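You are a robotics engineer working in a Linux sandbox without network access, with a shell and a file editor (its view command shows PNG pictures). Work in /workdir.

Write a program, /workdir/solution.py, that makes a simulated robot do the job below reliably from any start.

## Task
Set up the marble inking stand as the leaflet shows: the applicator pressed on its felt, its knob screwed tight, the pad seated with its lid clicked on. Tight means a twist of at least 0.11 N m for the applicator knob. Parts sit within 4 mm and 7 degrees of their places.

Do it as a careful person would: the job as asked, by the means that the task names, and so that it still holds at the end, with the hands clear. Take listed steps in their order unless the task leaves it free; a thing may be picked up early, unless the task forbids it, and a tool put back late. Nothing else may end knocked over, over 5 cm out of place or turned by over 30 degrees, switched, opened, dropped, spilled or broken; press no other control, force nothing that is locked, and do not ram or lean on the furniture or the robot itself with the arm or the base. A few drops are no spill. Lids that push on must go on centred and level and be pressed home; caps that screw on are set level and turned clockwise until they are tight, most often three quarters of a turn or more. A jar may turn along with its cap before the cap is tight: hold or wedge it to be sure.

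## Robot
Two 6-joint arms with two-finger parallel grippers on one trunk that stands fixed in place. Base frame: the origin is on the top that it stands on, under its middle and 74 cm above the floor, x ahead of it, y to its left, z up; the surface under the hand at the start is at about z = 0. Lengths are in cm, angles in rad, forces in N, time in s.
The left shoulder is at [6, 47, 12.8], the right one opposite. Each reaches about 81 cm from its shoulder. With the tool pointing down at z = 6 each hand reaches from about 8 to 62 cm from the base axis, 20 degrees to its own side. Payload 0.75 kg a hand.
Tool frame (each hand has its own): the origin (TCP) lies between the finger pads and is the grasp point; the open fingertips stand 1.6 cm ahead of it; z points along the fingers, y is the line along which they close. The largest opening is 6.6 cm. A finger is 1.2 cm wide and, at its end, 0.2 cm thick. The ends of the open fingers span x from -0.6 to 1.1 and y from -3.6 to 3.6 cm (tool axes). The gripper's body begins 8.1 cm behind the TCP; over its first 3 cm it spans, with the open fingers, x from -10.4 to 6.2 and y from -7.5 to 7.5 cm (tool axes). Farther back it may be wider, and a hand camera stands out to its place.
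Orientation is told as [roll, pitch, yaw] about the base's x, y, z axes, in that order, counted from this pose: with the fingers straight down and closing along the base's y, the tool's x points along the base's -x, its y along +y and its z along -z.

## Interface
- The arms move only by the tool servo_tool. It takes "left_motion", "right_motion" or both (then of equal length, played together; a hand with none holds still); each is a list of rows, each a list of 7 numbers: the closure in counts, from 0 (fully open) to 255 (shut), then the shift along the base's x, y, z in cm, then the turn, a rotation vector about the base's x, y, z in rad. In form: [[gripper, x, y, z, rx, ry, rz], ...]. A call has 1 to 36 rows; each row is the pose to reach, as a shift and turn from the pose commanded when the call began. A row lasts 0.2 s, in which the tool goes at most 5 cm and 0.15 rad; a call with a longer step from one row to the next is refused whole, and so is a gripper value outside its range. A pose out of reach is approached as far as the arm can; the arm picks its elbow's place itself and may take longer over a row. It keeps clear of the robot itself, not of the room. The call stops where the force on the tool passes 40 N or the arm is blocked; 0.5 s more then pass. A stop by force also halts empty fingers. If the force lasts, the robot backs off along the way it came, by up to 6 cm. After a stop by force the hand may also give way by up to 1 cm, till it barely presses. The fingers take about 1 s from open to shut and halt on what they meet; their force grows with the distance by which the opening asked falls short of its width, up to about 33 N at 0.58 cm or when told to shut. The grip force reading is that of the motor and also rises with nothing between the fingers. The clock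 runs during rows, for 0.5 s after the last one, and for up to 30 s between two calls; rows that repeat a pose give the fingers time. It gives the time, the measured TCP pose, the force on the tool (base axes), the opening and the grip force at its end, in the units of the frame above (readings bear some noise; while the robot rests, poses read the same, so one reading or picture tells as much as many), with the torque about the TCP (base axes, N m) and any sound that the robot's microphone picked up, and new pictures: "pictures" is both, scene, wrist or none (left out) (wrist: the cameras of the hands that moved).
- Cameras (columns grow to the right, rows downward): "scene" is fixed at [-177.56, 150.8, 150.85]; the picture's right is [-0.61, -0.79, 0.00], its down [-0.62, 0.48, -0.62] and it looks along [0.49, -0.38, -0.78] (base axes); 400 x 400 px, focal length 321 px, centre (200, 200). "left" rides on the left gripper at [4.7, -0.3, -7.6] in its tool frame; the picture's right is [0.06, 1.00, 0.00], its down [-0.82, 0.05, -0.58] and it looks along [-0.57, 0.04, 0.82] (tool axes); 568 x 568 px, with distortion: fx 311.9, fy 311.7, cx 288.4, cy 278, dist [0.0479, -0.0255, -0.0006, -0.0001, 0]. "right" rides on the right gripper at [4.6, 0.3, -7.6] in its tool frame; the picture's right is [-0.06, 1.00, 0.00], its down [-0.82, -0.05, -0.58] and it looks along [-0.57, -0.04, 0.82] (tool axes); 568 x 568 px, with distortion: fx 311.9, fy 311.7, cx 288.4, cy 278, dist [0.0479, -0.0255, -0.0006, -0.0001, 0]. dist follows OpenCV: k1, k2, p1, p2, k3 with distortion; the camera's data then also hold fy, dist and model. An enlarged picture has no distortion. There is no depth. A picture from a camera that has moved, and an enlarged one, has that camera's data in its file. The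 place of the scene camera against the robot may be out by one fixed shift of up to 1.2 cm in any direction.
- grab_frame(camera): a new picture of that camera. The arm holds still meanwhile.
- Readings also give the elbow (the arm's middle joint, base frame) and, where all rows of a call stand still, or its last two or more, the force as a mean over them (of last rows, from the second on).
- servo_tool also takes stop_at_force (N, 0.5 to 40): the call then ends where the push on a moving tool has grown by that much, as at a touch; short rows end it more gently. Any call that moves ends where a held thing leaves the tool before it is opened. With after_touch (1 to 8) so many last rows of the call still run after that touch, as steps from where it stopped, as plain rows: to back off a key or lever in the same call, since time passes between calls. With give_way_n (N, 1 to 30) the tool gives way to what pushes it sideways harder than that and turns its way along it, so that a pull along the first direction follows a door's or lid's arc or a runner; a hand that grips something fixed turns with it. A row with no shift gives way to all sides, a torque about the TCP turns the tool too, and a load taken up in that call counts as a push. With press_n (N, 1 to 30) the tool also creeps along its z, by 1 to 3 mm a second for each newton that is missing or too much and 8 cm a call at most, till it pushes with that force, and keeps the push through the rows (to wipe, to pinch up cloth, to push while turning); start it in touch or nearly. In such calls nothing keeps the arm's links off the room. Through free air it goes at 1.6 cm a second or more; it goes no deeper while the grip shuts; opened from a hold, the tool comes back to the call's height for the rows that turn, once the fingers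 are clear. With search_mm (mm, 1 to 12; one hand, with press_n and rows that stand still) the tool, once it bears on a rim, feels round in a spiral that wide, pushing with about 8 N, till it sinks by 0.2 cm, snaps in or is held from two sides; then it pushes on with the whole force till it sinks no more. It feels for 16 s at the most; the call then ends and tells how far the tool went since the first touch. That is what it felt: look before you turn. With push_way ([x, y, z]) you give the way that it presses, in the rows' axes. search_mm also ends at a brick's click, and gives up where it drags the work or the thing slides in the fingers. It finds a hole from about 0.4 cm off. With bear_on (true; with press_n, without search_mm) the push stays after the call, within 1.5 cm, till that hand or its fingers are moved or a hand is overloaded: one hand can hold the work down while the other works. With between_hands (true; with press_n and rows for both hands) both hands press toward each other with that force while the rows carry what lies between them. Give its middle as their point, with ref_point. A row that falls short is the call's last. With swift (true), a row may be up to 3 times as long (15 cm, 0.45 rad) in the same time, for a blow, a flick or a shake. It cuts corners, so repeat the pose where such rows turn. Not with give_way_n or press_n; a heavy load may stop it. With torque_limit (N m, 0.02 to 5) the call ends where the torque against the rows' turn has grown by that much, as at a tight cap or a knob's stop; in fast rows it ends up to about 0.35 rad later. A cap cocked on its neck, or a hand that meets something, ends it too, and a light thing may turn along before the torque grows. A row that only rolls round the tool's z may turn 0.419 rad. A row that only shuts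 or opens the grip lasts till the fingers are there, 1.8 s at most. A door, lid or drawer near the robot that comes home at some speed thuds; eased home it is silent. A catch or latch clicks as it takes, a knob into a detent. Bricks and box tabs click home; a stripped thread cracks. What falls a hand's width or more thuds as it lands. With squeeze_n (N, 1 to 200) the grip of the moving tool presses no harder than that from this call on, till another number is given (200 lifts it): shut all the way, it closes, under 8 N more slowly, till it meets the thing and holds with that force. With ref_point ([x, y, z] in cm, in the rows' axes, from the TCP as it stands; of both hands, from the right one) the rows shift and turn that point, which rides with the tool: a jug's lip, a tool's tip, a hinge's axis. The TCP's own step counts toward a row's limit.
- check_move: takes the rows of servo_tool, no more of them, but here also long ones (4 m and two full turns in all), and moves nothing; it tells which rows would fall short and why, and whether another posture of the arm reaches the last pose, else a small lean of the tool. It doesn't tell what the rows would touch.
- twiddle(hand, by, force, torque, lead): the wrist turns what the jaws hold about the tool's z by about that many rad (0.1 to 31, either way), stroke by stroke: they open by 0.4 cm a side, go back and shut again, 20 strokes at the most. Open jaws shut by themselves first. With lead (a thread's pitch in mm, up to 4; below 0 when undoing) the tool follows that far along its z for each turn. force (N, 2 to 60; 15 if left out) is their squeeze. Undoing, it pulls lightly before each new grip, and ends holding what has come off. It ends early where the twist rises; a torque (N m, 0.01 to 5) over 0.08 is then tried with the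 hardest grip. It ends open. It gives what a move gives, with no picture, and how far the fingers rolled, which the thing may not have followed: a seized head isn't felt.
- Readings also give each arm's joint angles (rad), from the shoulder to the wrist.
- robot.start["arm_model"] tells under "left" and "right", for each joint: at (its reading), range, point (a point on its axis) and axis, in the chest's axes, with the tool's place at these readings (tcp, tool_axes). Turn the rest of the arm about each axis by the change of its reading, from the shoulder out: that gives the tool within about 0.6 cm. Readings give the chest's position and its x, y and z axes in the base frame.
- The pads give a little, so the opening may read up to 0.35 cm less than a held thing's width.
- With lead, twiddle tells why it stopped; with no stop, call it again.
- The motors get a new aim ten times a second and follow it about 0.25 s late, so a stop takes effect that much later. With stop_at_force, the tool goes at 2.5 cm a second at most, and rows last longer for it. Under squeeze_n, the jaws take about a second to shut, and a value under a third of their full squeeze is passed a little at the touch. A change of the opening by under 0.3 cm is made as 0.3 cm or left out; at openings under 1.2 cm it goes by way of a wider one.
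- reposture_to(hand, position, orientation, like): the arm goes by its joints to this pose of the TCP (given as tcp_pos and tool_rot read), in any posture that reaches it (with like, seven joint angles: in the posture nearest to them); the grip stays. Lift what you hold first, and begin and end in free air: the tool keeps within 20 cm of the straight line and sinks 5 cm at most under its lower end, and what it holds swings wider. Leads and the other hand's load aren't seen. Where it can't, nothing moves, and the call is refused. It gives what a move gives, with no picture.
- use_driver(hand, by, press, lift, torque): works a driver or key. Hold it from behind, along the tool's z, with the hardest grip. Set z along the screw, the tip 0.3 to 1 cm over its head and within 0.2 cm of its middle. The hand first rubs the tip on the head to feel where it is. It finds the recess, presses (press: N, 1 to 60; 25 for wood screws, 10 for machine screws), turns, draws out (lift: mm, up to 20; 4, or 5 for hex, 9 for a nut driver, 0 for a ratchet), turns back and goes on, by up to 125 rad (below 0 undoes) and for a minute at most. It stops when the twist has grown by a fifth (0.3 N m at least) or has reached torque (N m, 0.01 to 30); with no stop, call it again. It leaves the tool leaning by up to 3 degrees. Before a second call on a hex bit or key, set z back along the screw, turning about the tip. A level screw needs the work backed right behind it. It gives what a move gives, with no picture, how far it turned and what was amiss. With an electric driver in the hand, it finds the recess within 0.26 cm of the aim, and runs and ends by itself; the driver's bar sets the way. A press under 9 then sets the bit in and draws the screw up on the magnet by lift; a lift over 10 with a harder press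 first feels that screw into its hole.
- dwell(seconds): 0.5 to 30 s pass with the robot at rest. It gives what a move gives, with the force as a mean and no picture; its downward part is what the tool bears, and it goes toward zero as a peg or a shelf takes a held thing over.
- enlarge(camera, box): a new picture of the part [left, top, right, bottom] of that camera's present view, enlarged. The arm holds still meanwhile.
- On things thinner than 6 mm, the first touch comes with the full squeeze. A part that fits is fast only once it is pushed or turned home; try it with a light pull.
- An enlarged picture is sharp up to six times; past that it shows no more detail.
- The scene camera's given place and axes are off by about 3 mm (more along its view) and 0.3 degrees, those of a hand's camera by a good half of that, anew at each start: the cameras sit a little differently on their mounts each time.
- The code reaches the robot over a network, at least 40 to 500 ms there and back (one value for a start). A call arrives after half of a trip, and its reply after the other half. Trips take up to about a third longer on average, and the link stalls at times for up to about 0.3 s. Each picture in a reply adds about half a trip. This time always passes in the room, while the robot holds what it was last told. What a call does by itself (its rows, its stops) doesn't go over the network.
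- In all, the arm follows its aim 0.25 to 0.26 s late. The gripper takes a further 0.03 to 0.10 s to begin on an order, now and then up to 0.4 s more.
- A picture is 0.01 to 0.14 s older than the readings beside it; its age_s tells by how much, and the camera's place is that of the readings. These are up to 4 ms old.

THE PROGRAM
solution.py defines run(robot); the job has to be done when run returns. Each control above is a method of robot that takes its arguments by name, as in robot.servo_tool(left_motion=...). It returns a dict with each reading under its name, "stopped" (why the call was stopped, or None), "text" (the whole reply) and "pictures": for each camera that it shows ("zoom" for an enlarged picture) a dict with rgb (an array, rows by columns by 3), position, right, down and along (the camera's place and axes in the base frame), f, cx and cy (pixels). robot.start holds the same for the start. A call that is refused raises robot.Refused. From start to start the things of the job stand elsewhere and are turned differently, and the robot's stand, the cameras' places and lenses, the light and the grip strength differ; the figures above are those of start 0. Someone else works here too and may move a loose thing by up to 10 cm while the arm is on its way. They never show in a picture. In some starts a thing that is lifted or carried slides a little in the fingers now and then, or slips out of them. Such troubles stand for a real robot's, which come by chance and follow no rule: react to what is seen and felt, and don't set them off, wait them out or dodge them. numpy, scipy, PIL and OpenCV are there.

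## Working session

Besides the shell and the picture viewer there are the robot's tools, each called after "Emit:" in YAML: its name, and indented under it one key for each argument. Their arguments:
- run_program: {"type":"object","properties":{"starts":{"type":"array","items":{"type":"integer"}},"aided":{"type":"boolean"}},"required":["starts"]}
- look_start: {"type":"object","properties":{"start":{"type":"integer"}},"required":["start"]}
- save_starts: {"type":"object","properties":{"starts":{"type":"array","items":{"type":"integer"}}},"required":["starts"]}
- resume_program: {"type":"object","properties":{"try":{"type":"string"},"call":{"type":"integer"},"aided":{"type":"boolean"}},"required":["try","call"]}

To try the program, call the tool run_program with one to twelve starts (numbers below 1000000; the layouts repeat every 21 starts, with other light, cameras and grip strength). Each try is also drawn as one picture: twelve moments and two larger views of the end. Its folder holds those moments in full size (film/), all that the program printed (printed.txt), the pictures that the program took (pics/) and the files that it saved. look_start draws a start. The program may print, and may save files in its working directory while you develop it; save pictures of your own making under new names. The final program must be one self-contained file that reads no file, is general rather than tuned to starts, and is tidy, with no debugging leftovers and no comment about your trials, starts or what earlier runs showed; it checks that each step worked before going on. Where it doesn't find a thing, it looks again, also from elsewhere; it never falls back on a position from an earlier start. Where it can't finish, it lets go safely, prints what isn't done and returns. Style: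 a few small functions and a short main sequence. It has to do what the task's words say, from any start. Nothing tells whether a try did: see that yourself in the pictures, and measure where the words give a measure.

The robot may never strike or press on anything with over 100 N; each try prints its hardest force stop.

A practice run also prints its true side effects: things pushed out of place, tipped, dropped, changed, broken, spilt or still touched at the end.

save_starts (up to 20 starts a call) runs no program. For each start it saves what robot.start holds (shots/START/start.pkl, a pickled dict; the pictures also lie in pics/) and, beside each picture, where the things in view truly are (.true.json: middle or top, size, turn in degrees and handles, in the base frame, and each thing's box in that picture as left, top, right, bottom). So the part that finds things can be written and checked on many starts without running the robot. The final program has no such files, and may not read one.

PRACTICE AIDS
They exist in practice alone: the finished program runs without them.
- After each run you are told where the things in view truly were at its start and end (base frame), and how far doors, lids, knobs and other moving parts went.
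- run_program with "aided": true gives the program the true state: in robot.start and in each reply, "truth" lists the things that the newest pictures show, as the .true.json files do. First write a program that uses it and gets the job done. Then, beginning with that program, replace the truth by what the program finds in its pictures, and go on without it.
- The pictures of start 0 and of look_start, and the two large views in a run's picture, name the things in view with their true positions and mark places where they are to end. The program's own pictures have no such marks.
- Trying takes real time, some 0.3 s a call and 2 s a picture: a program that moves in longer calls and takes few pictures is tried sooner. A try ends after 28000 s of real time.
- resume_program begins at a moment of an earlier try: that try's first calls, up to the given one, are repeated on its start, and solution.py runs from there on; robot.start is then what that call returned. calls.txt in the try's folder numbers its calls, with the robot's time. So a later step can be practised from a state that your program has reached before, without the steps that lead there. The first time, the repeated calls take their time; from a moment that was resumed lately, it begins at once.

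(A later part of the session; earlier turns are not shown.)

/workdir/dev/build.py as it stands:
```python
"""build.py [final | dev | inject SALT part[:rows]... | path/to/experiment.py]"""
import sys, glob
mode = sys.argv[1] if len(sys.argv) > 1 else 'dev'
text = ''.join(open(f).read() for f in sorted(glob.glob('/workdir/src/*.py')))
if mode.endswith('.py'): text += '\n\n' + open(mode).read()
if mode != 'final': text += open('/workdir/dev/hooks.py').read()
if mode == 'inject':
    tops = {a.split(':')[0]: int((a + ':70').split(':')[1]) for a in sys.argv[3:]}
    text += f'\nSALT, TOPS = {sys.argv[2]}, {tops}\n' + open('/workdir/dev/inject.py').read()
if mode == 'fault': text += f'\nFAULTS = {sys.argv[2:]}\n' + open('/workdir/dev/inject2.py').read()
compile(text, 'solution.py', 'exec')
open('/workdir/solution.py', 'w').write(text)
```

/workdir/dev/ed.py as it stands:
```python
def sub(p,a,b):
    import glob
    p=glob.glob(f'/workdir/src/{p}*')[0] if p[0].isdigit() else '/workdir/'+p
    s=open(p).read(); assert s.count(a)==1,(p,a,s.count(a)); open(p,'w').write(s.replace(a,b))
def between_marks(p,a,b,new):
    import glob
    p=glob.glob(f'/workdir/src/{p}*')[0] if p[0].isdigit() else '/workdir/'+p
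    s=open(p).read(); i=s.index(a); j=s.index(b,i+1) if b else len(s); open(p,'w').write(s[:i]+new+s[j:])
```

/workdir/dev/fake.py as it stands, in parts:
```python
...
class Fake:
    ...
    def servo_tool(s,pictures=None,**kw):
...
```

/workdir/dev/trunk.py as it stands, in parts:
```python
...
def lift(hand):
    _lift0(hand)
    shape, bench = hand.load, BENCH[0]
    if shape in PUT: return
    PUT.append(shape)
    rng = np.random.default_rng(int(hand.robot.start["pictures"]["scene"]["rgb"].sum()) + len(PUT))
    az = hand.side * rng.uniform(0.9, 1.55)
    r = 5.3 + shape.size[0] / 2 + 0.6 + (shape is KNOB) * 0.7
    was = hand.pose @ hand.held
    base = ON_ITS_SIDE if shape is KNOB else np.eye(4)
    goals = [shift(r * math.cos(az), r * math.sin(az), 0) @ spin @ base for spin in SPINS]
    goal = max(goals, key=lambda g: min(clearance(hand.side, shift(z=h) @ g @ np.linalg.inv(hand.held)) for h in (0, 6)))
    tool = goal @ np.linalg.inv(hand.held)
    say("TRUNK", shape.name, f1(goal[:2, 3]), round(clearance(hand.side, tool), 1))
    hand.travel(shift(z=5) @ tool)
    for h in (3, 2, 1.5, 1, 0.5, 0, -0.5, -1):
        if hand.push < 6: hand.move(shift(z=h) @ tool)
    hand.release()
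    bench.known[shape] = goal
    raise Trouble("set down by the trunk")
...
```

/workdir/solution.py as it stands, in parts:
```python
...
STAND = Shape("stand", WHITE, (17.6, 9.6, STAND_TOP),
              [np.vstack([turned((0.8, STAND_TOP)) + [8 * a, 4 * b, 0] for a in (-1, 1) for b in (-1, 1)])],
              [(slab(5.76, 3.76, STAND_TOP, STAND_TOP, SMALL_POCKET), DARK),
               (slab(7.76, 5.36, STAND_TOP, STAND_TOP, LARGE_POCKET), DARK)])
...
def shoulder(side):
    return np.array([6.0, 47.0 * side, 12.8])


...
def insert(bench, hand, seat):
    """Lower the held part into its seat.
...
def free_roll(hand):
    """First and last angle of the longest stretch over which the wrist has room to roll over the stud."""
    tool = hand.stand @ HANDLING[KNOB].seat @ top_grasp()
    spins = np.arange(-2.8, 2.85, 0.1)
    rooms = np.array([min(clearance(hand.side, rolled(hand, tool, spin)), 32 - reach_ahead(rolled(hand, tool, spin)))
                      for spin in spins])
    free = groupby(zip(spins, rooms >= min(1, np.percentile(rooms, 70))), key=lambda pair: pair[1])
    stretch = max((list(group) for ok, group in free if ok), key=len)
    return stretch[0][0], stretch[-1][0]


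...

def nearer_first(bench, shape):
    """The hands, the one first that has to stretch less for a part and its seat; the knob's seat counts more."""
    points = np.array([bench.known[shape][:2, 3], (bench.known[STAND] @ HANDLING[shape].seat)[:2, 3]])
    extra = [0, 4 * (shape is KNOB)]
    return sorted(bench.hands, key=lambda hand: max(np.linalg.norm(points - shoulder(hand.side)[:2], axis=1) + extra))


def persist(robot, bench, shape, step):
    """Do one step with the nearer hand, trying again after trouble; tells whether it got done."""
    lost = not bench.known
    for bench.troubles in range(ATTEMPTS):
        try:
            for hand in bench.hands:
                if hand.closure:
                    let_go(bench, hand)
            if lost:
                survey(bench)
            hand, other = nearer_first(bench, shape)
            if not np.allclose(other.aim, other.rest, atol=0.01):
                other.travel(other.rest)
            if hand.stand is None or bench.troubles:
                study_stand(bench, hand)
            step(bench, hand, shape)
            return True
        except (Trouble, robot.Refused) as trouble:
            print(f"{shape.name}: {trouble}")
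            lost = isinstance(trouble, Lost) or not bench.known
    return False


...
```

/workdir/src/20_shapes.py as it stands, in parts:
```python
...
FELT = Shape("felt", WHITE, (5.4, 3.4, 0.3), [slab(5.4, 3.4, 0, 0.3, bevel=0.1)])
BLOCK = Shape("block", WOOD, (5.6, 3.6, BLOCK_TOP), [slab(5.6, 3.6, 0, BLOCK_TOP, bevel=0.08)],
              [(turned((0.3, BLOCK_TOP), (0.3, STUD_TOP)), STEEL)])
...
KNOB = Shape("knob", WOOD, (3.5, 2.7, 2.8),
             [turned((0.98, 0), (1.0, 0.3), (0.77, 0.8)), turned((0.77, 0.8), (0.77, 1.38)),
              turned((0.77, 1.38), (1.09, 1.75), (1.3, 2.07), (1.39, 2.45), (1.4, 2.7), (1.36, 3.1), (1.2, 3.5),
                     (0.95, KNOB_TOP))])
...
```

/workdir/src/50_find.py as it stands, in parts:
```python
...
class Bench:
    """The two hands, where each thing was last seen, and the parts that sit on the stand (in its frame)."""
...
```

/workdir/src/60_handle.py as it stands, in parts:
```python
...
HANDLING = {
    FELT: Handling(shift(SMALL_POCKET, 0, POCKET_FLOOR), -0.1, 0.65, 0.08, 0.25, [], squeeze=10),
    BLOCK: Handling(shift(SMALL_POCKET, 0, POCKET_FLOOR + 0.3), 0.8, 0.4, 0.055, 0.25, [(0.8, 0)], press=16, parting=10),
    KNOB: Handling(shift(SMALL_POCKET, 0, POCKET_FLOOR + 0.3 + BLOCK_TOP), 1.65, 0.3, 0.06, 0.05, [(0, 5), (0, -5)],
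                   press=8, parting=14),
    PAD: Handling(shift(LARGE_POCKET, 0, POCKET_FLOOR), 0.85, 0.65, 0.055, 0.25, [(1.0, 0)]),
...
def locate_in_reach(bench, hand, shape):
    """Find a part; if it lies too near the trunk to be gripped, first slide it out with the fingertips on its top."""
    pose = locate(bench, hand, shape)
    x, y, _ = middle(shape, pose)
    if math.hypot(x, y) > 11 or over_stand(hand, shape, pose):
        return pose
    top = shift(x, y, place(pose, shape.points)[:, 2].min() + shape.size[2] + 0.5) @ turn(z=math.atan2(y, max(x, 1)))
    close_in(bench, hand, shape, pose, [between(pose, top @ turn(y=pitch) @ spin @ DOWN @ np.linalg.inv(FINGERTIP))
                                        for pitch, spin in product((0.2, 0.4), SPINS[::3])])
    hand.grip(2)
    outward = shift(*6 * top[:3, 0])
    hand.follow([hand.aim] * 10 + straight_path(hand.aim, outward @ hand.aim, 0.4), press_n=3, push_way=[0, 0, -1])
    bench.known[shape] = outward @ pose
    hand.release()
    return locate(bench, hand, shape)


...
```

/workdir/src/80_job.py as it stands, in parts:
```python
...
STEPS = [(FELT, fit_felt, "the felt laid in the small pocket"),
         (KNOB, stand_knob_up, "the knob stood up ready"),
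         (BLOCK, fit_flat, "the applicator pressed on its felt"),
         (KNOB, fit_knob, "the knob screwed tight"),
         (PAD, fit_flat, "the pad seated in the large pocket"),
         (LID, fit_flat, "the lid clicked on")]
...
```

Emit:
run_program:
  starts: [514]
  aided: true

```text
start 514: the program ran to its end; ended at 702 s after 310 calls; force stops 0; side effects: none; picture: runs/082_start514/film.png
truly, at the start (base frame, cm): marble inking stand middle [19.9, 3.0, 1.1], turned -143.0 degrees; applicator block middle [6.6, 23.8, 1.9], turned 46.0 degrees; small solvent pad middle [4.5, -15.2, 1.6], turned -167.0 degrees; solvent pad lid middle [21.8, -21.7, 1.5], turned -145.0 degrees; craft foil roll middle [68.0, -53.0, 7.5], turned 90.0 degrees; solvent pad board middle [14.8, -27.1, 0.4], turned -104.0 degrees; applicator parts board middle [18.3, 25.1, 0.8], turned -89.0 degrees; inking leaflet middle [47.0, -8.8, 13.3], turned -106.0 degrees
truly, at the end (base frame, cm): marble inking stand middle [20.0, 3.0, 1.1], turned -143.0 degrees; applicator block middle [23.7, 5.9, 3.2], turned 35.0 degrees; small solvent pad middle [17.1, 0.9, 2.6], turned 37.0 degrees; applicator knob middle [23.7, 5.9, 5.7], turned 139.0 degrees; solvent pad lid middle [17.1, 0.9, 3.5], turned -143.0 degrees; solvent pad board middle [14.8, -27.1, 0.4], turned -104.0 degrees; applicator parts board middle [18.3, 25.1, 0.8], turned -89.0 degrees
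[310] The inking stand is set up.
```

```bash
cd /workdir; awk -F'[][]' '$2>=210' runs/082_start514/out.txt | cut -c1-170 | head -50
```

```text
[210]    twist 0.171 q7 -2.16
[215]    twist 0.194 q7 -2.15
[220]    twist 0.199 q7 -2.12
[225]    twist 0.208 q7 -2.1
[230]   press knob [-1.1, 1.7, 9.6] 
[234] INSPECT block True [0.8 0.6 1.1] tilt 2.6 su 0.96/0.60 true [-0.2  0.5 -0.5 -2.   0. ]
[238] stand right [20.4  4.1 -0.5  0.1 -0.  -2.5] 0.88/0.91
[241]   locate pad 4 [  4.6 -13.9   0. ] lean 6 su 0.95/1.00 [([4.5, -15.2, 1.6], 6)]
[241]   LOCATED pad (array([  4.6, -13.9,   0. ]), 6) ([4.5, -15.2, 1.6], 6)
[246]    take pad moved [ 0.1 -1.5 -1.1 -1.3 -1.2  0.1] su 0.88/1.00 at [  0.5  -0.3 100.2]
[249]    take pad moved [-2.3 -0.5 -0.1  2.3  0.1 -0.1] su 0.90/1.00 at [-0.7  0.3 61.6]
[251]    take pad moved [-1.2 -1.1  1.  -1.4 -0.1  0.4] su 0.92/1.00 at [-1.   1.2 31.3]
[253]    take pad moved [ 0.2  0.1 -0.3  1.  -0.1 -0.1] su 0.94/1.00 at [ 1.3 -0.3 31.7]
[255]   seize pad right lean 2 w 5.07 Fz 6.0 [ 3.4 -0.6  8.6]
[257]    hold pad [-0.8  0.2  0.4  0.9  0.2 -0.2] su 0.89/0.91 w 5.07 tips [ 4.2 -0.   8.2]
[260]    hold pad [1.1 0.1 0.5 0.5 0.3 0.1] su 0.71/0.91 w 5.07 tips [ 3.  -0.1  7.7]
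[262]    line_up [-2.4  1.4 -5.9  1.2 -0.7 -0.4] st 0.92/0.28 est [-2.4  1.4 18.1] true [-3.4  1.7 18.   0.   2. ] Fz 2.3
[264]    line_up [ 0.1  0.3 -1.1  0.2  0.   0. ] st 0.87/0.26 est [0.1 0.3 7.9] true [-1.8  0.5  8.   0.   0. ] Fz 2.2
[266]    insert [ 0.2 -0.2 -0.2  0.2  0.2 -0.2] st 0.85/0.24 est [ 0.2 -0.2 -0.2] true [-1.  -0.1  0.   0.   0. ] Fz 10.5
[272] INSPECT pad True [-0.1  0.1 -0.2] tilt 2.4 su 0.94/1.00 true [-1.  -0.1  0.   0.   0. ]
[274]   locate lid 4 [ 22.4 -21.    0.6] lean 3 su 0.95/1.00 [([21.8, -21.7, 1.5], 0)]
[274]   LOCATED lid (array([ 22.4, -21. ,   0.6]), 3) ([21.8, -21.7, 1.5], 0)
[278]    take lid moved [ 1.1 -1.4  0.1  0.3  0.4  0.2] su 0.95/1.00 at [ 2.6  1.9 94.7]
[281]    take lid moved [ 2.1 -1.3  0.2 -0.6 -1.   0.2] su 0.86/1.00 at [ 3.3  0.7 55.9]
[283]    take lid moved [ 1.2 -0.4  0.1 -0.1  0.   0.1] su 0.88/1.00 at [ 1.1  0.2 27.9]
[285]   seize lid right lean 2 w 5.11 Fz 8.7 [2.8 0.8 4.3]
[287]    hold lid [ 0.2  0.1  0.2  0.3 -0.   0. ] su 0.86/0.89 w 5.11 tips [ 2.6 -0.1  4.1]
[292]    line_up [ 0.  -0.5 -1.3 -0.2 -0.3  0.3] st 0.92/0.25 est [ 0.  -0.5 22.7] true [-0.2 -0.7 23.   0.   0. ] Fz 2.5
[294]    line_up [-0.7  0.9 -1.1  0.2 -0.2 -0.1] st 0.89/0.25 est [-0.7  0.9  7.9] true [-1.2  1.3  9.   0.   0. ] Fz 2.2
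[296]    line_up [-0.6  0.5 -1.2  0.1 -0.1 -0.2] st 0.88/0.24 est [-0.6  0.5  7.8] true [-0.4  0.7  9.   0.   0. ] Fz 2.1
[298]    insert [-1.2  0.   0.1 -0.   0.  -0.2] st 0.89/0.24 est [-1.2  0.   0.1] true [-1.8  0.5  1.   0.   0. ] Fz 7.2
[301]   HEARD snap STOP None
[301]   press lid [-0.7, 0.8, 16.3] snap
[308] INSPECT lid True [-1.1 -0.  -1.1] tilt 0.5 su 0.90/1.00 true [-0.2 -0.7  0.   0.   0. ]
[310] PRINT The inking stand is set up.
[310] real time 342 cpu 20 robot 701.5
```

```bash
cd /workdir; sed -n 218,227p runs/080_start514/calls.txt | cut -c1-120; cat > dev/res_pad.py <<'E'
_run1 = run
def run(robot):
    start = dict(robot.servo_tool(right_motion=[[0, 0, 0, k, 0, 0, 0] for k in (2, 4, 6, 8)] + [[0, 0, 0, 8, 0, 0, 0]] * 3, pictures="none"))
    start["pictures"] = {n: robot.grab_frame(camera=n)["pictures"][n] for n in ("left", "right")}
    robot.start = start
    init = Bench.__init__
    def init2(self, robot):
        init(self, robot)
        self.seated = {s: HANDLING[s].seat for s in (FELT, BLOCK, KNOB)}
    Bench.__init__ = init2
    del STEPS[:4]
    _run1(robot)
E
python3 dev/build.py dev/res_pad.py
```

```text
218 540.1 s grab_frame
219 547.3 s servo_tool
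220 547.6 s check_move
221 550.5 s servo_tool
222 550.8 s grab_frame
223 552.4 s servo_tool
224 555.4 s servo_tool
225 555.7 s grab_frame
226 564.4 s servo_tool
227 572.4 s servo_tool
```

Emit:
resume_program:
  try: "080_start514"
  call: 225
  aided: true

```text
start 514: the program ran to its end; ended at 808 s after 116 calls; force stops 0; side effects: none; picture: runs/083_start514/film.png
truly, at the start (base frame, cm): marble inking stand middle [19.9, 3.0, 1.1], turned -143.0 degrees; applicator block middle [6.6, 23.8, 1.9], turned 46.0 degrees; small solvent pad middle [4.5, -15.2, 1.6], turned -167.0 degrees; solvent pad lid middle [21.8, -21.7, 1.5], turned -145.0 degrees; craft foil roll middle [68.0, -53.0, 7.5], turned 90.0 degrees; solvent pad board middle [14.8, -27.1, 0.4], turned -104.0 degrees; applicator parts board middle [18.3, 25.1, 0.8], turned -89.0 degrees; inking leaflet middle [47.0, -8.8, 13.3], turned -106.0 degrees
truly, at the end (base frame, cm): marble inking stand middle [19.9, 3.0, 1.1], turned -143.0 degrees; applicator block middle [23.7, 5.8, 3.2], turned 35.0 degrees; small solvent pad middle [17.1, 0.9, 2.6], turned 37.0 degrees; solvent pad lid middle [17.1, 0.9, 3.5], turned -143.0 degrees; applicator parts board middle [18.3, 25.1, 0.8], turned -89.0 degrees; solvent pad board middle [14.8, -27.1, 0.4], turned -104.0 degrees
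[116] The inking stand is set up.
```

```bash
cd /workdir; cat runs/083*/out.txt | cut -c1-170 | head -50
```

```text
[16] survey {'stand': [17.2, 1.9], 'lid': [23.2, -21.5], 'pad': [2.2, -8.9]}
[20] stand right [20.4  4.2 -0.5  0.1 -0.  -2.5] 0.86/0.93
[23]   locate pad 4 [-0.  -8.1 -0.6] lean 4 su 0.91/1.00 [([0.1, -9.6, 1.2], 0)]
[23]   LOCATED pad (array([-0. , -8.1, -0.6]), 4) ([0.1, -9.6, 1.2], 0)
[27]    take pad moved [-4.4 -1.   3.5 -0.6  1.3  0.9] su 0.79/1.00 at [ 17.6   8.8 112.2]
[28]    ROOM -0.9 locate_in_reach close_in
[30]    take pad moved [ -5.4 -10.5   9.9   0.1   0.3   0. ] su 0.91/1.00 at [22.2  5.7 63. ]
[30]    ROOM -0.7 locate_in_reach close_in
[32]    take pad moved [-0.5 -0.8  0.3 -0.1  0.1  0.1] su 0.87/0.97 at [14.   0.8 45.4]
[32]    ROOM -0.9 locate_in_reach close_in
[33]    ROOM -0.9 put_in locate_in_reach
[34]    ROOM -0.9 fit_flat put_in
[41]   locate pad 4 [ -1.4 -13.9  -0.6] lean 5 su 0.94/1.00 [([-1.4, -15.3, 1.2], 0)]
[41]   LOCATED pad (array([ -1.4, -13.9,  -0.6]), 5) ([-1.4, -15.3, 1.2], 0)
[46]    take pad moved [-3.6  0.2  2.1  3.   1.7  0.1] su 0.84/1.00 at [-0.9 -4.2 92.9]
[49]    take pad moved [-1.8 -1.6 -0.1 -0.7  1.1  0.1] su 0.90/1.00 at [-0.9  0.3 59.7]
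[51]    take pad moved [-0.6 -1.3  0.1 -0.8 -0.6  0.1] su 0.79/1.00 at [-0.4  1.6 31.7]
[53]   seize pad right lean 5 w 5.11 Fz 6.6 [5.1 1.5 8.7]
[55]    hold pad [ 0.8 -0.2  1.6 -1.4 -0.2  0. ] su 0.90/0.91 w 5.11 tips [4.3 0.  7. ]
[59]    hold pad [-1.1  0.  -0.7 -0.1  0.3  0.2] su 0.67/0.92 w 5.11 tips [ 5.3 -0.1  7.7]
[61]    line_up [-5.8  0.2 -4.9  1.3 -0.2 -0.5] st 0.92/0.32 est [-5.8  0.2 19.1] true [-5.4  0.7 20.   0.   2. ] Fz 2.8
[63]    line_up [-0.8  1.  -1.1  0.2  0.  -0.3] st 0.92/0.33 est [-0.8  1.   7.9] true [0.2 1.5 9.  0.  3. ] Fz 1.8
[65]    line_up [-1.4  0.4 -0.3  0.1 -0.  -0.3] st 0.92/0.32 est [-1.4  0.4  8.7] true [-0.4  0.7 10.   0.   3. ] Fz 2.8
[67]    line_up [-0.1  0.8 -0.7  0.2 -0.1 -0. ] st 0.88/0.24 est [-0.1  0.8  8.3] true [0.2 1.5 9.  0.  2. ] Fz 1.9
[69]    line_up [-0.7  0.2 -0.5  0.1  0.  -0. ] st 0.91/0.32 est [-0.7  0.2  8.5] true [-0.4  0.7 10.   0.   3. ] Fz 1.8
[71]    insert [-0.9  0.  -0.5  0.   0.2 -0.2] st 0.91/0.25 est [-0.9  0.  -0.5] true [-0.4  0.7  1.   0.   3. ] Fz 5.8
[77] INSPECT pad True [0.7 0.  0.3] tilt 1.6 su 0.80/1.00 true [-0.4  0.7  0.   0.   0. ]
[79]   locate lid 4 [ 22.4 -21.    0.6] lean 3 su 0.94/1.00 [([21.8, -21.7, 1.5], 0)]
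[79]   LOCATED lid (array([ 22.4, -21. ,   0.6]), 3) ([21.8, -21.7, 1.5], 0)
[83]    take lid moved [ 1.1 -1.4 -0.   1.2  0.5  0.1] su 0.94/1.00 at [ 2.  -0.6 96.2]
[86]    take lid moved [ 2.2 -1.5  0.3 -0.5 -1.1  0.3] su 0.87/1.00 at [ 2.8  0.4 56.9]
[88]    take lid moved [ 1.  -0.2 -0.2  0.1 -0.1  0.1] su 0.88/1.00 at [ 1.6  0.7 27.5]
[90]   seize lid right lean 2 w 5.11 Fz 2.9 [2.9 0.8 4.4]
[92]    hold lid [ 1.   0.1  0.1  0.  -0.1 -0. ] su 0.86/0.88 w 5.11 tips [ 1.9 -0.1  4.3]
[97]    line_up [-0.9  0.5 -3.3  0.4 -0.2 -0.2] st 0.93/0.32 est [-0.9  0.5 20.7] true [-1.2  1.3 21.   0.   1. ] Fz 1.6
[99]    line_up [-1.3  0.8 -0.3  0.1  0.2 -0.3] st 0.90/0.24 est [-1.3  0.8  8.7] true [-1.2  1.3  9.   0.   0. ] Fz 2.5
[101]    line_up [-0.9  0.3 -0.8  0.   0.2  0.1] st 0.89/0.24 est [-0.9  0.3  8.2] true [-0.4  0.7  9.   0.   1. ] Fz 2.2
[103]    line_up [-0.1  0.1 -0.5  0.1  0.2  0.2] st 0.88/0.24 est [-0.1  0.1  8.5] true [-0.4  0.7  9.   0.   1. ] Fz 2.7
[105]    insert [-0.7 -0.4  0.1 -0.   0.4  0.1] st 0.89/0.24 est [-0.7 -0.4  0.1] true [-1.  -0.1  1.   0.   1. ] Fz 8.7
[108]   HEARD snap STOP None
[108]   press lid [0.2, 0.6, 14.9] snap
[114] INSPECT lid True [-1.  -0.6 -1.2] tilt 0.2 su 0.89/1.00 true [-1.  -0.1  0.   0.   0. ]
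[116] PRINT The inking stand is set up.
[116] real time 128 cpu 9 robot 807.7
```

```bash
cd /workdir; sed -i 's/math.atan2(y, max(x, 1))/math.atan2(y, max(x, 3))/' src/60_handle.py; python3 dev/build.py dev/trunk.py; sed -i 's/^LOG, EVENTS, OUT, T0, WATCHDOG = \(.*\), 1500/LOG, EVENTS, OUT, T0, WATCHDOG = \1, 2000/' solution.py
```

```text
(no output)
```

Emit:
run_program:
  starts: [516,517,518,519,520,513]
  aided: true

```text
start 516: the program ran to its end; ended at 1312 s after 549 calls; force stops 0; side effects: none; picture: runs/084_start516/film.png
truly, at the start (base frame, cm): marble inking stand middle [16.8, -2.8, 1.1], turned -90.0 degrees; applicator block middle [22.9, 12.6, 1.5], turned -151.0 degrees; small solvent pad middle [21.9, -20.2, 1.2], turned 151.0 degrees; solvent pad lid middle [-3.3, -21.9, 1.5], turned -19.0 degrees; craft foil roll middle [63.0, -58.0, 7.5], turned 90.0 degrees; blank tag carton middle [62.0, 43.0, 3.0], turned -98.0 degrees; inking leaflet middle [43.5, -4.7, 13.3], turned -99.0 degrees
truly, at the end (base frame, cm): marble inking stand middle [16.9, -2.7, 1.1], turned -90.0 degrees; applicator block middle [16.9, 2.0, 3.2], turned -92.0 degrees; small solvent pad middle [16.9, -6.4, 2.6], turned 90.0 degrees; applicator knob middle [16.9, 2.0, 5.7], turned -151.0 degrees; solvent pad lid middle [16.9, -6.4, 3.5], turned -90.0 degrees; applicator parts board middle [9.4, 25.2, 0.8], turned -97.0 degrees; solvent pad board middle [4.1, -26.6, 0.4], turned -91.0 degrees
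[42] felt: set down by the trunk
[130] knob: set down by the trunk
[216] block: set down by the trunk
[412] pad: set down by the trunk
[500] lid: the right arm fell short
[549] The inking stand is set up.

start 517: the program ran to its end; ended at 1075 s after 523 calls; force stops 0; side effects: none; picture: runs/084_start517/film.png
truly, at the start (base frame, cm): marble inking stand middle [20.8, 3.2, 1.1], turned -145.0 degrees; applicator block middle [27.8, 26.3, 2.3], turned -62.0 degrees; small solvent pad middle [2.0, -28.2, 2.0], turned -117.0 degrees; solvent pad lid middle [20.6, -15.8, 1.2], turned -178.0 degrees; craft foil roll middle [68.0, -53.0, 7.5], turned 90.0 degrees; applicator parts board middle [19.4, 24.7, 0.8], turned -87.0 degrees; inking leaflet middle [48.4, 5.7, 13.3], turned -108.0 degrees; solvent pad board middle [9.4, -23.7, 0.4], turned -112.0 degrees
truly, at the end (base frame, cm): marble inking stand middle [20.8, 3.2, 1.1], turned -145.0 degrees; applicator block middle [24.7, 5.9, 3.2], turned -147.0 degrees; small solvent pad middle [17.9, 1.2, 2.6], turned 35.0 degrees; applicator knob middle [24.7, 5.9, 5.7], turned -145.0 degrees; solvent pad lid middle [17.9, 1.2, 3.5], turned 35.0 degrees; solvent pad board middle [8.5, -26.0, 0.4], turned -105.0 degrees; applicator parts board middle [19.4, 24.7, 0.8], turned -87.0 degrees
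[31] felt: the left arm fell short
[98] knob: set down by the trunk
[162] block: the block has moved
[199] block: set down by the trunk
[397] pad: set down by the trunk
[476] lid: the right arm was stopped: stopped in row 36 (right hand): the held thing left the tool; the commanded pose is now the measured one
[523] The inking stand is set up.

start 518: the program ran to its end; ended at 954 s after 413 calls; force stops 0; side effects: none; picture: runs/084_start518/film.png
truly, at the start (base frame, cm): marble inking stand middle [20.2, -1.1, 1.1], turned 3.0 degrees; applicator block middle [21.2, 17.3, 2.3], turned -122.0 degrees; small solvent pad middle [26.3, -35.9, 1.2], turned 78.0 degrees; solvent pad lid middle [2.1, -18.8, 1.1], turned 116.0 degrees; craft foil roll middle [68.0, -53.0, 7.5], turned 90.0 degrees; solvent pad board middle [13.6, -23.8, 0.4], turned -100.0 degrees; blank tag carton middle [67.0, 48.0, 3.0], turned -98.0 degrees; applicator parts board middle [14.8, 25.4, 0.8], turned -86.0 degrees
truly, at the end (base frame, cm): marble inking stand middle [20.2, -1.1, 1.1], turned 3.0 degrees; white blending felt middle [15.6, -1.3, 1.5], turned 3.0 degrees; applicator block middle [10.4, 7.8, 1.4], turned 19.0 degrees; small solvent pad middle [26.3, -35.9, 1.2], turned 78.0 degrees; applicator knob middle [24.0, -0.9, 3.3], turned 179.0 degrees; solvent pad lid middle [2.1, -18.8, 1.1], turned 116.0 degrees; solvent pad board middle [13.6, -23.8, 0.4], turned -100.0 degrees; applicator parts board middle [14.8, 25.4, 0.8], turned -86.0 degrees
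[33] felt: the left arm fell short
[100] knob: set down by the trunk
[204] block: the left arm was stopped: stopped in row 4 (left hand): the held thing left the tool; the commanded pose is now the measured one
[218] block: the block has moved
[252] block: set down by the trunk
[261] block: the block is not to be found
[359] block: the block would not go in
[381] block: the block is not to be found
[404] block: the block has moved
[411] block: the left arm has no room there
[413] Not done: the applicator pressed on its felt, the knob screwed tight, the pad seated in the large pocket, the lid clicked on

start 519: the program ran to its end; ended at 379 s after 134 calls; force stops 0; side effects: none; picture: runs/084_start519/film.png
truly, at the start (base frame, cm): marble inking stand middle [23.7, 0.4, 1.1], turned 84.0 degrees; applicator block middle [2.3, 22.2, 1.9], turned -17.0 degrees; craft foil roll middle [68.0, -53.0, 7.5], turned 90.0 degrees; applicator parts board middle [15.1, 24.2, 0.8], turned -111.0 degrees; inking leaflet middle [46.2, 7.5, 13.3], turned -87.0 degrees; solvent pad board middle [14.3, -24.7, 0.4], turned -112.0 degrees
truly, at the end (base frame, cm): marble inking stand middle [23.7, 0.4, 1.1], turned 84.0 degrees; applicator block middle [2.3, 22.2, 1.9], turned -17.0 degrees; small solvent pad middle [21.0, -26.0, 2.0], turned 179.0 degrees; applicator knob middle [1.3, 9.2, 1.4], turned 29.0 degrees; solvent pad lid middle [23.9, -17.4, 1.3], turned -176.0 degrees; applicator parts board middle [15.1, 24.2, 0.8], turned -111.0 degrees; solvent pad board middle [14.3, -24.7, 0.4], turned -112.0 degrees
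[31] felt: the left arm fell short
[100] knob: set down by the trunk
[107] knob: the right arm has no room there
[111] knob: the right arm has no room there
[115] knob: the right arm has no room there
[119] knob: the right arm has no room there
[123] knob: the right arm has no room there
[127] knob: the right arm has no room there
[131] knob: the right arm has no room there
[134] Not done: the knob stood up ready, the applicator pressed on its felt, the knob screwed tight, the pad seated in the large pocket, the lid clicked on

start 520: the program ran to its end; ended at 1291 s after 603 calls; force stops 0; side effects: none; picture: runs/084_start520/film.png
truly, at the start (base frame, cm): marble inking stand middle [22.3, -1.0, 1.1], turned 42.0 degrees; applicator block middle [12.4, 13.9, 2.0], turned 121.0 degrees; small solvent pad middle [2.4, -28.2, 1.2], turned -9.0 degrees; solvent pad lid middle [27.0, -19.0, 1.5], turned 28.0 degrees; inking leaflet middle [48.4, -4.6, 13.3], turned -79.0 degrees; solvent pad board middle [18.4, -23.9, 0.4], turned -96.0 degrees; applicator parts board middle [10.5, 25.9, 0.8], turned -96.0 degrees; album back middle [38.0, -1.0, -21.5], turned -90.0 degrees
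truly, at the end (base frame, cm): marble inking stand middle [22.3, -1.0, 1.1], turned 42.0 degrees; applicator block middle [18.8, -4.1, 3.2], turned 40.0 degrees; applicator knob middle [18.8, -4.1, 5.7], turned 180.0 degrees; solvent pad lid middle [25.0, 1.4, 3.5], turned -138.0 degrees; applicator parts board middle [10.6, 25.8, 0.8], turned -96.0 degrees; solvent pad board middle [18.5, -23.9, 0.4], turned -96.0 degrees
[42] felt: the left arm fell short
[111] knob: set down by the trunk
[116] knob: the right arm has no room there
[183] knob: the left arm fell short
[257] block: set down by the trunk
[459] pad: set down by the trunk
[539] lid: set down by the trunk
[603] The inking stand is set up.

start 513: the program ran to its end; ended at 369 s after 162 calls; force stops 0; side effects: none; picture: runs/084_start513/film.png
truly, at the start (base frame, cm): marble inking stand middle [16.7, 1.9, 1.1], turned -49.0 degrees; applicator block middle [24.2, -29.8, 2.3], turned 11.0 degrees; small solvent pad middle [26.8, 27.1, 2.0], turned 158.0 degrees; solvent pad lid middle [26.9, 16.0, 1.5], turned -1.0 degrees; applicator parts board middle [16.1, -24.1, 0.8], turned 83.0 degrees; solvent pad board middle [18.3, 23.3, 0.4], turned 90.0 degrees
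truly, at the end (base frame, cm): marble inking stand middle [16.7, 1.9, 1.1], turned -49.0 degrees; white blending felt middle [13.7, 5.5, 1.6], turned 131.0 degrees; applicator block middle [24.5, -30.5, 2.3], turned 13.0 degrees; small solvent pad middle [26.8, 27.1, 2.0], turned 158.0 degrees; applicator knob middle [3.3, -8.1, 1.4], turned -136.0 degrees; solvent pad lid middle [26.9, 16.0, 1.5], turned -1.0 degrees; applicator parts board middle [16.4, -24.9, 0.8], turned 85.0 degrees; solvent pad board middle [18.3, 23.3, 0.4], turned 90.0 degrees; inking leaflet middle [-19.3, -1.4, 13.3], turned 86.0 degrees
[42] felt: set down by the trunk
[127] knob: set down by the trunk
[132] knob: the left arm has no room there
[136] knob: the left arm has no room there
[141] knob: the left arm has no room there
[146] knob: the left arm has no room there
[151] knob: the left arm has no room there
[156] knob: the left arm has no room there
[160] knob: the left arm has no room there
[162] Not done: the knob stood up ready, the applicator pressed on its felt, the knob screwed tight, the pad seated in the large pocket, the lid clicked on
```

```bash
cd /workdir; awk -F'[][]' '$2>=190' runs/084_start518/out.txt | grep -v "line_up" | cut -c1-150 | head -120
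```

```text
[190]   locate block 4 [22.4 18.9  0.6] lean 10 su 0.88/1.00 [([21.2, 17.3, 2.3], 0)]
[190]   LOCATED block (array([22.4, 18.9,  0.6]), 10) ([21.2, 17.3, 2.3], 0)
[194]    take block moved [-2.2 -2.   1.6 -2.3  1.6 -0.5] su 0.83/1.00 at [-0.9  1.9 96.1]
[197]    take block moved [-3.9  1.9 -1.4  3.9  2.2 -0.2] su 0.85/1.00 at [-3.2 -1.4 61.7]
[199]    take block moved [-3.   1.1 -0.1  0.4  1.6 -0.9] su 0.85/1.00 at [-3.4 -2.9 32.4]
[201]    take block moved [-0.1  0.6 -0.2  0.1  0.3 -0.1] su 0.85/1.00 at [ 1.2 -0.8 31.3]
[203]   seize block left lean 4 w 3.5 Fz 4.6 [ 4.3 -0.4  7.7]
[204]   HEARD None STOP stopped in row 4 (left hand): the held thing left the tool; the commanded pose is now the measured one
[204] PRINT block: the left arm was stopped: stopped in row 4 (left hand): the held thing left the tool; the commanded pose is now the measured one
[209] stand left [21.7  0.4 -0.4  0.1 -0.   0.1] 1.00/0.97
[211]   locate block 4 [22.3 19.4  0.6] lean 2 su 0.84/1.00 [([21.2, 17.9, 2.3], 0)]
[211]   LOCATED block (array([22.3, 19.4,  0.6]), 2) ([21.2, 17.9, 2.3], 0)
[215]    take block moved [-3.1  0.5 -0.1  0.9 -4.7 -0.7] su 0.85/1.00 at [ 3.   1.  96.8]
[218]    take block moved [-10.5 -21.   -8.    1.4  -0.8   0.5] su 0.05/0.91 at [  9.2 -21.5  68.3]
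[218]   seize block left lean 5 w 5.56 Fz 3.0 None
[218] PRINT block: the block has moved
[223] stand left [21.6  0.4 -0.5  0.1 -0.   0.1] 0.99/0.88
[225]   locate block 4 [0. 0. 0.] lean 0 su 0.00/0.00 [([16.9, 23.3, 2.3], 0)]
[225]   locate block 13 [17.9 24.9  0.6] lean 5 su 0.92/0.91 [([16.9, 23.3, 2.3], 0)]
[227]   locate block 4 [18.2 25.1  0.9] lean 13 su 0.80/1.00 [([16.9, 23.3, 2.3], 0)]
[227]   LOCATED block (array([18.2, 25.1,  0.9]), 13) ([16.9, 23.3, 2.3], 0)
[231]    take block moved [-4.  -2.8 -1.2  0.1  7.4 -0.5] su 0.80/1.00 at [-1.1  3.2 96.6]
[234]    take block moved [-3.6  4.1 -0.5  1.5 -0.9 -0.4] su 0.91/1.00 at [-5.5 -4.7 61.8]
[236]    take block moved [-2.8 -0.6  0.1 -0.   2.2 -0.7] su 0.88/1.00 at [-2.4  0.4 31.8]
[238]    take block moved [-0.4  0.9 -0.6 -0.   0.3 -0.1] su 0.84/1.00 at [ 0.7 -2.5 32. ]
[240]    take block moved [-0.1 -0.  -0.   0.3  0.1 -0. ] su 0.86/1.00 at [ 0.8 -0.7 31.3]
[242]   seize block left lean 5 w 3.5 Fz 2.7 [ 3.5 -0.5  7.5]
[244]    hold block [-0.8  0.1  0.1  0.6 -0.1 -0.3] su 0.83/0.81 w 3.5 tips [4.3 0.  7.4]
[244] TRUNK block [4.4 7.5] 0.1
[244]    ROOM 0.1 put_in lift
[245]    ROOM 0.1 put_in lift
[246]    ROOM 0.1 release ease_off
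[247]    ROOM 0.1 release ease_off
[248]    ROOM 0.1 release ease_off
[249]    ROOM -0.0 lift release
[250]    ROOM -0.0 lift release
[251]    ROOM 0.1 lift release
[252] PRINT block: set down by the trunk
[252]    ROOM 0.1 study_stand look_over
[255] stand left [21.7  0.4 -0.5  0.1 -0.   0.1] 1.00/0.90
[258]   locate block 4 [0. 0. 0.] lean 0 su 0.00/0.00 [([10.2, 7.4, 1.4], 151)]
[258]   locate block 13 [11.2  8.5 -2.5] lean 69 su 0.73/0.73 [([10.2, 7.4, 1.4], 151)]
[258]   locate block 13 [11.2  8.5 -2.5] lean 69 su 0.73/0.73 [([10.2, 7.4, 1.4], 151)]
[261]   locate block 4 [0. 0. 0.] lean 0 su 0.00/0.00 [([10.2, 7.4, 1.4], 151)]
[261]   locate block 13 [14.5  5.6 -0.3] lean 58 su 0.45/0.76 [([10.2, 7.4, 1.4], 151)]
[261]   locate block 13 [14.5  5.6 -0.3] lean 58 su 0.45/0.76 [([10.2, 7.4, 1.4], 151)]
[261]   LOCATED block False ([10.2, 7.4, 1.4], 151)
[261] PRINT block: the block is not to be found
[272] survey {'stand': [21.8, 2.3], 'lid': [0.8, -19.4], 'pad': [24.6, -35.9], 'block': [13.0, 11.0], 'felt': [16.4, -0.6], 'knob': [25.4, 0.3]}
[274] stand left [21.7  0.5 -0.6  0.1 -0.   0.1] 1.00/0.84
[276]   locate block 4 [11.7  9.1  0.3] lean 32 su 0.59/1.00 [([10.2, 7.4, 1.4], 151)]
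[276]   locate block 13 [11.7  9.1  0.3] lean 31 su 0.60/1.00 [([10.2, 7.4, 1.4], 151)]
[276]   locate block 13 [11.7  9.1  0.3] lean 31 su 0.60/1.00 [([10.2, 7.4, 1.4], 151)]
[276]   LOCATED block (array([11.7,  9.1,  0.3]), 32) ([10.2, 7.4, 1.4], 151)
[276]    ROOM 0.1 seize close_in
[281]    take block moved [ -3.2  -2.4   8.1 -11.1  -4.3   0.5] su 0.72/1.00 at [ 2.6 -2.7 77.1]
[284]    take block moved [ 0.3  1.6 -2.  10.2  3.2  0.1] su 0.69/1.00 at [-1.7 -0.7 60.8]
[286]    take block moved [-1.8  0.4 -0.2 -0.6 -1.4 -0.4] su 0.63/1.00 at [ 3.8 -1.3 36.5]
[288]    take block moved [ 0.3 -0.   0.3 -0.  -0.5  0. ] su 0.59/1.00 at [ 0.8 -1.  36. ]
[292]   seize block left lean 30 w 3.51 Fz 4.6 [-3.1  4.  12.4]
[294]    hold block [-0.4 -0.6 -1.9 -2.7  1.6  0. ] su 0.69/0.82 w 3.51 tips [-3.1 -0.  14.3]
[297]    hold block [ 0.  -0.6 -0.1 -2.4  0.2  0.1] su 0.61/0.82 w 3.51 tips [-3.2 -0.  14.4]
[303]    insert [ 1.  -2.   5.2  0.  -0.1 -0.1] st 0.82/0.46 est [ 1.  -2.   5.2] true [ -0.1  -1.5  -0.5  -1.  177. ] Fz 15.7
[305]    hold block [ 0.1  0.1  1.3 -0.2 -0.2  0.2] su 0.54/0.82 w 3.5 tips [-3.2 -0.1 13.1]
[313]    insert [ 0.3 -0.8  6.3 -0.7 -0.   0.2] st 0.76/0.38 est [ 0.3 -0.8  6.3] true [ -0.1  -0.5  -0.5   0.  179. ] Fz 17.2
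[315]    hold block [-0.4  0.  -2.7 -0.2  0.9 -0.1] su 0.57/0.82 w 3.5 tips [-3.1 -0.1 15.8]
[327]    insert [-0.1 -1.3  5.4 -0.6  0.  -0.2] st 0.83/0.38 est [-0.1 -1.3  5.4] true [ -2.1  -0.4  -0.5   0.  178. ] Fz 15.6
[329]    hold block [ 0.1 -0.1  1.7 -0.9 -0.3 -0.1] su 0.55/0.82 w 3.5 tips [-3.1 -0.1 14.1]
[343]    hold block [-0.5  0.1  0.2  0.2 -0.9 -0.3] su 0.54/0.81 w 3.5 tips [-2.3 -0.1 13.9]
[349]    insert [ 0.7  0.2  6.9 -0.4 -0.1  0.2] st 0.77/0.45 est [0.7 0.2 6.9] true [  1.    0.4  -0.5   0.  178. ] Fz 16.5
[351]    hold block [ 0.5  0.1  0.  -0.1  1.2 -0. ] su 0.53/0.82 w 3.51 tips [-3.2 -0.1 13.8]
[359]    insert [ 0.   0.1  6.8 -0.3 -0.1  0.2] st 0.83/0.38 est [0.  0.1 6.8] true [ -0.    0.5  -0.5   0.  178. ] Fz 16.8
[359] PRINT block: the block would not go in
[375] stand left [21.6  0.3 -0.4  0.1 -0.   0.1] 1.00/0.90
[377]   locate block 4 [12.   9.2  0.4] lean 27 su 0.82/1.00 [([10.4, 7.8, 1.4], 151)]
[377]   locate block 13 [12.   9.2  0.4] lean 27 su 0.81/1.00 [([10.4, 7.8, 1.4], 151)]
[377]   locate block 13 [12.   9.2  0.4] lean 27 su 0.81/1.00 [([10.4, 7.8, 1.4], 151)]
[379]   locate block 4 [24.1  0.9  2.2] lean 24 su 0.60/1.00 [([10.4, 7.8, 1.4], 151)]
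[379]   locate block 13 [12.8  9.4 -0.9] lean 39 su 0.73/0.58 [([10.4, 7.8, 1.4], 151)]
[379]   locate block 13 [24.1  0.1  1.6] lean 23 su 0.60/1.00 [([10.4, 7.8, 1.4], 151)]
[381]   locate block 4 [24.3 -0.6  1.8] lean 24 su 0.57/1.00 [([10.4, 7.8, 1.4], 151)]
[381]   locate block 13 [0. 0. 0.] lean 0 su 0.00/0.00 [([10.4, 7.8, 1.4], 151)]
[381]   locate block 13 [24.   0.2  1.1] lean 40 su 0.55/1.00 [([10.4, 7.8, 1.4], 151)]
[381]   LOCATED block False ([10.4, 7.8, 1.4], 151)
[381] PRINT block: the block is not to be found
[391] survey {'stand': [21.4, 2.3], 'lid': [0.8, -20.1], 'pad': [24.9, -35.9], 'block': [12.7, 10.7], 'felt': [16.4, -0.6], 'knob': [25.4, 0.3]}
[393] stand left [21.7  0.4 -0.6  0.1 -0.   0.1] 1.00/0.84
[395]   locate block 4 [11.9  9.4  0.1] lean 30 su 0.64/1.00 [([10.4, 7.8, 1.4], 151)]
[395]   locate block 13 [11.9  9.4  0.1] lean 30 su 0.64/1.00 [([10.4, 7.8, 1.4], 151)]
[395]   locate block 13 [11.9  9.4  0.1] lean 30 su 0.64/1.00 [([10.4, 7.8, 1.4], 151)]
[397]   locate block 4 [24.1  0.1  1.5] lean 23 su 0.60/1.00 [([10.4, 7.8, 1.4], 151)]
[397]   locate block 13 [12.8  9.4 -1. ] lean 39 su 0.77/0.55 [([10.4, 7.8, 1.4], 151)]
[397]   locate block 13 [24.1  0.   1.5] lean 23 su 0.58/1.00 [([10.4, 7.8, 1.4], 151)]
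[399]   locate block 4 [23.9  0.1  1.2] lean 25 su 0.62/1.00 [([10.4, 7.8, 1.4], 151)]
[399]   locate block 13 [0. 0. 0.] lean 0 su 0.00/0.00 [([10.4, 7.8, 1.4], 151)]
[399]   locate block 13 [23.9  0.1  1.2] lean 25 su 0.62/1.00 [([10.4, 7.8, 1.4], 151)]
[399]   LOCATED block (array([23.9,  0.1,  1.2]), 25) ([10.4, 7.8, 1.4], 151)
[399]    ROOM -1.8 seize close_in
[402]    ROOM -1.8 seize close_in
[404]    take block moved [ 0.9 -6.4  1.   0.3 -2.   1.3] su 0.47/1.00 at [-0.5  9.3 91.7]
[404]   seize block left lean 39 w 6.6 Fz 1.8 None
[404] PRINT block: the block has moved
[404]    ROOM -0.7 study_stand look_over
[407] stand left [21.6  0.3 -0.5  0.1 -0.   0.1] 1.00/0.87
[407] INSPECT block False [1.3 1.5 4.6] tilt 0.9 su 0.43/0.88 true [-46.2  94.  -18.5  16.  151. ]
[409]   locate block 4 [25.2  0.7  2.7] lean 11 su 0.52/1.00 [([10.4, 7.8, 1.4], 151)]
[409]   locate block 13 [0. 0. 0.] lean 0 su 0.00/0.00 [([10.4, 7.8, 1.4], 151)]
[409]   locate block 13 [25.2  0.7  2.7] lean 11 su 0.53/1.00 [([10.4, 7.8, 1.4], 151)]
[411]   locate block 4 [24.   0.   1.6] lean 24 su 0.58/1.00 [([10.4, 7.8, 1.4], 151)]
[411]   locate block 13 [12.7  9.4 -0.8] lean 36 su 0.91/0.39 [([10.4, 7.8, 1.4], 151)]
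[411]   locate block 13 [24.   0.1  1.6] lean 28 su 0.60/1.00 [([10.4, 7.8, 1.4], 151)]
[411]   LOCATED block (array([24. ,  0.1,  1.6]), 28) ([10.4, 7.8, 1.4], 151)
[411]    ROOM -2.6 seize close_in
[411]   seize block left lean 3 w 6.6 Fz 0.4 None
[411] PRINT block: the left arm has no room there
[413] PRINT Not done: the applicator pressed on its felt, the knob screwed tight, the pad seated in the large pocket, the lid clicked on
[413] real time 488 cpu 42 robot 954.1
```

```bash
cd /workdir; cat > /tmp/a.py <<'E'
import sys; sys.path.insert(0,'/workdir/dev')
from ed import *
between_marks('80', 'def nearer_first(', 'def persist(', '''def stretch(bench, hand, shape):
    """How far a hand has to reach for a part and its seat; the knob's seat and a way round the trunk count more."""
    part, seat = bench.known[shape][:2, 3], (bench.known[STAND] @ HANDLING[shape].seat)[:2, 3]
    behind_trunk = part[0] < 10 and part[1] * hand.side < 0
    distances = np.linalg.norm([part, seat] - shoulder(hand.side)[:2], axis=1)
    return max(distances + [20 * behind_trunk, 4 * (shape is KNOB)])


''')
sub('80', 'hand, other = nearer_first(bench, shape)', 'hand, other = sorted(bench.hands, key=lambda either: stretch(bench, either, shape))')
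sub('70', '''    stretch = max((list(group) for ok, group in free if ok), key=len)
    return stretch[0][0], stretch[-1][0]''', '''    longest = max((list(group) for ok, group in free if ok), key=len)
    return longest[0][0], longest[-1][0]''')
sub('dev/trunk.py', "r = 5.3 + shape.size[0] / 2 + 0.6 + (shape is KNOB) * 0.7", "r = 9.0 if shape is KNOB else 9.7")
E
python3 /tmp/a.py; grep -n "stretch" src/*.py; for s in 516 517 520; do grep -h -A14 "set down by" runs/084_start$s/out.txt | grep "LOCATED\|set down" | cut -c1-110; done; python3 dev/build.py dev/trunk.py; sed -i 's/^LOG, EVENTS, OUT, T0, WATCHDOG = \(.*\), 1500/LOG, EVENTS, OUT, T0, WATCHDOG = \1, 2000/' solution.py
```

```text
src/70_knob.py:83:    """First and last angle of the longest stretch over which the wrist has room to roll over the stud."""
src/80_job.py:28:def stretch(bench, hand, shape):
src/80_job.py:46:            hand, other = sorted(bench.hands, key=lambda either: stretch(bench, either, shape))
[42] PRINT felt: set down by the trunk
[48]   LOCATED felt (array([5. , 6.8, 0.3]), 9) ([5.2, 7.5, 0.6], 8)
[68]   LOCATED felt (array([ 6.8,  7.7, -0.8]), 3) ([6.7, 8.0, 0.2], 0)
[130] PRINT knob: set down by the trunk
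[136]   LOCATED knob (array([4.5, 6.8, 0.6]), 84) ([4.4, 7.3, 1.4], 90)
[155]   LOCATED knob (array([3.3, 6.2, 1.3]), 83) ([3.5, 6.8, 1.3], 77)
[216] PRINT block: set down by the trunk
[222]   LOCATED block (array([ 3.3,  8.3, -0.2]), 2) ([3.2, 8.6, 1.5], 0)
[243]   LOCATED block (array([ 3.1, 11.3,  0.2]), 5) ([3.1, 11.9, 1.5], 0)
[412] PRINT pad: set down by the trunk
[417]   LOCATED pad (array([  1.4, -10.5,  -0.7]), 5) ([0.5, -8.8, 1.2], 0)
[443]   LOCATED pad (array([  5.6, -15.4,  -0.2]), 5) ([3.8, -13.6, 1.2], 0)
[98] PRINT knob: set down by the trunk
[102]   LOCATED knob (array([4.1, 7. , 1. ]), 83) ([4.2, 6.7, 1.3], 77)
[121]   LOCATED knob (array([4. , 7.5, 1. ]), 82) ([3.7, 7.0, 1.3], 77)
[199] PRINT block: set down by the trunk
[204]   LOCATED block (array([5.3, 7.2, 0. ]), 2) ([5.1, 6.8, 1.5], 0)
[223]   LOCATED block (array([ 8.5, 11.2, -0.1]), 8) ([8.7, 10.6, 1.5], 0)
[397] PRINT pad: set down by the trunk
[403]   LOCATED pad (array([ 5.9, -9.1,  2.8]), 10) ([6.1, -8.7, 1.2], 0)
[111] PRINT knob: set down by the trunk
[116]   LOCATED knob (array([-0.1,  9.5,  1. ]), 77) ([0.8, 9.2, 1.3], 77)
[122]   LOCATED knob (array([-0.1,  8. ,  1.4]), 74) ([0.8, 9.2, 1.3], 77)
[257] PRINT block: set down by the trunk
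[262]   LOCATED block (array([0.9, 8.1, 0.6]), 2) ([1.8, 9.1, 1.5], 0)
[280]   LOCATED block (array([ 2.4, 12.7,  0.2]), 4) ([3.6, 13.4, 1.5], 0)
[459] PRINT pad: set down by the trunk
[465]   LOCATED pad (array([ 2.7, -9.1, -0.5]), 4) ([3.3, -9.7, 1.2], 0)
[484]   LOCATED pad (array([  4.5, -14.8,   0.1]), 4) ([5.1, -15.3, 1.2], 0)
[539] PRINT lid: set down by the trunk
[544]   LOCATED lid (array([ 4. , -8.3, -0.1]), 5) ([4.5, -8.9, 0.7], 0)
[562]   LOCATED lid (array([  7.2, -12.5,   0.2]), 2) ([7.8, -12.8, 0.7], 0)
```

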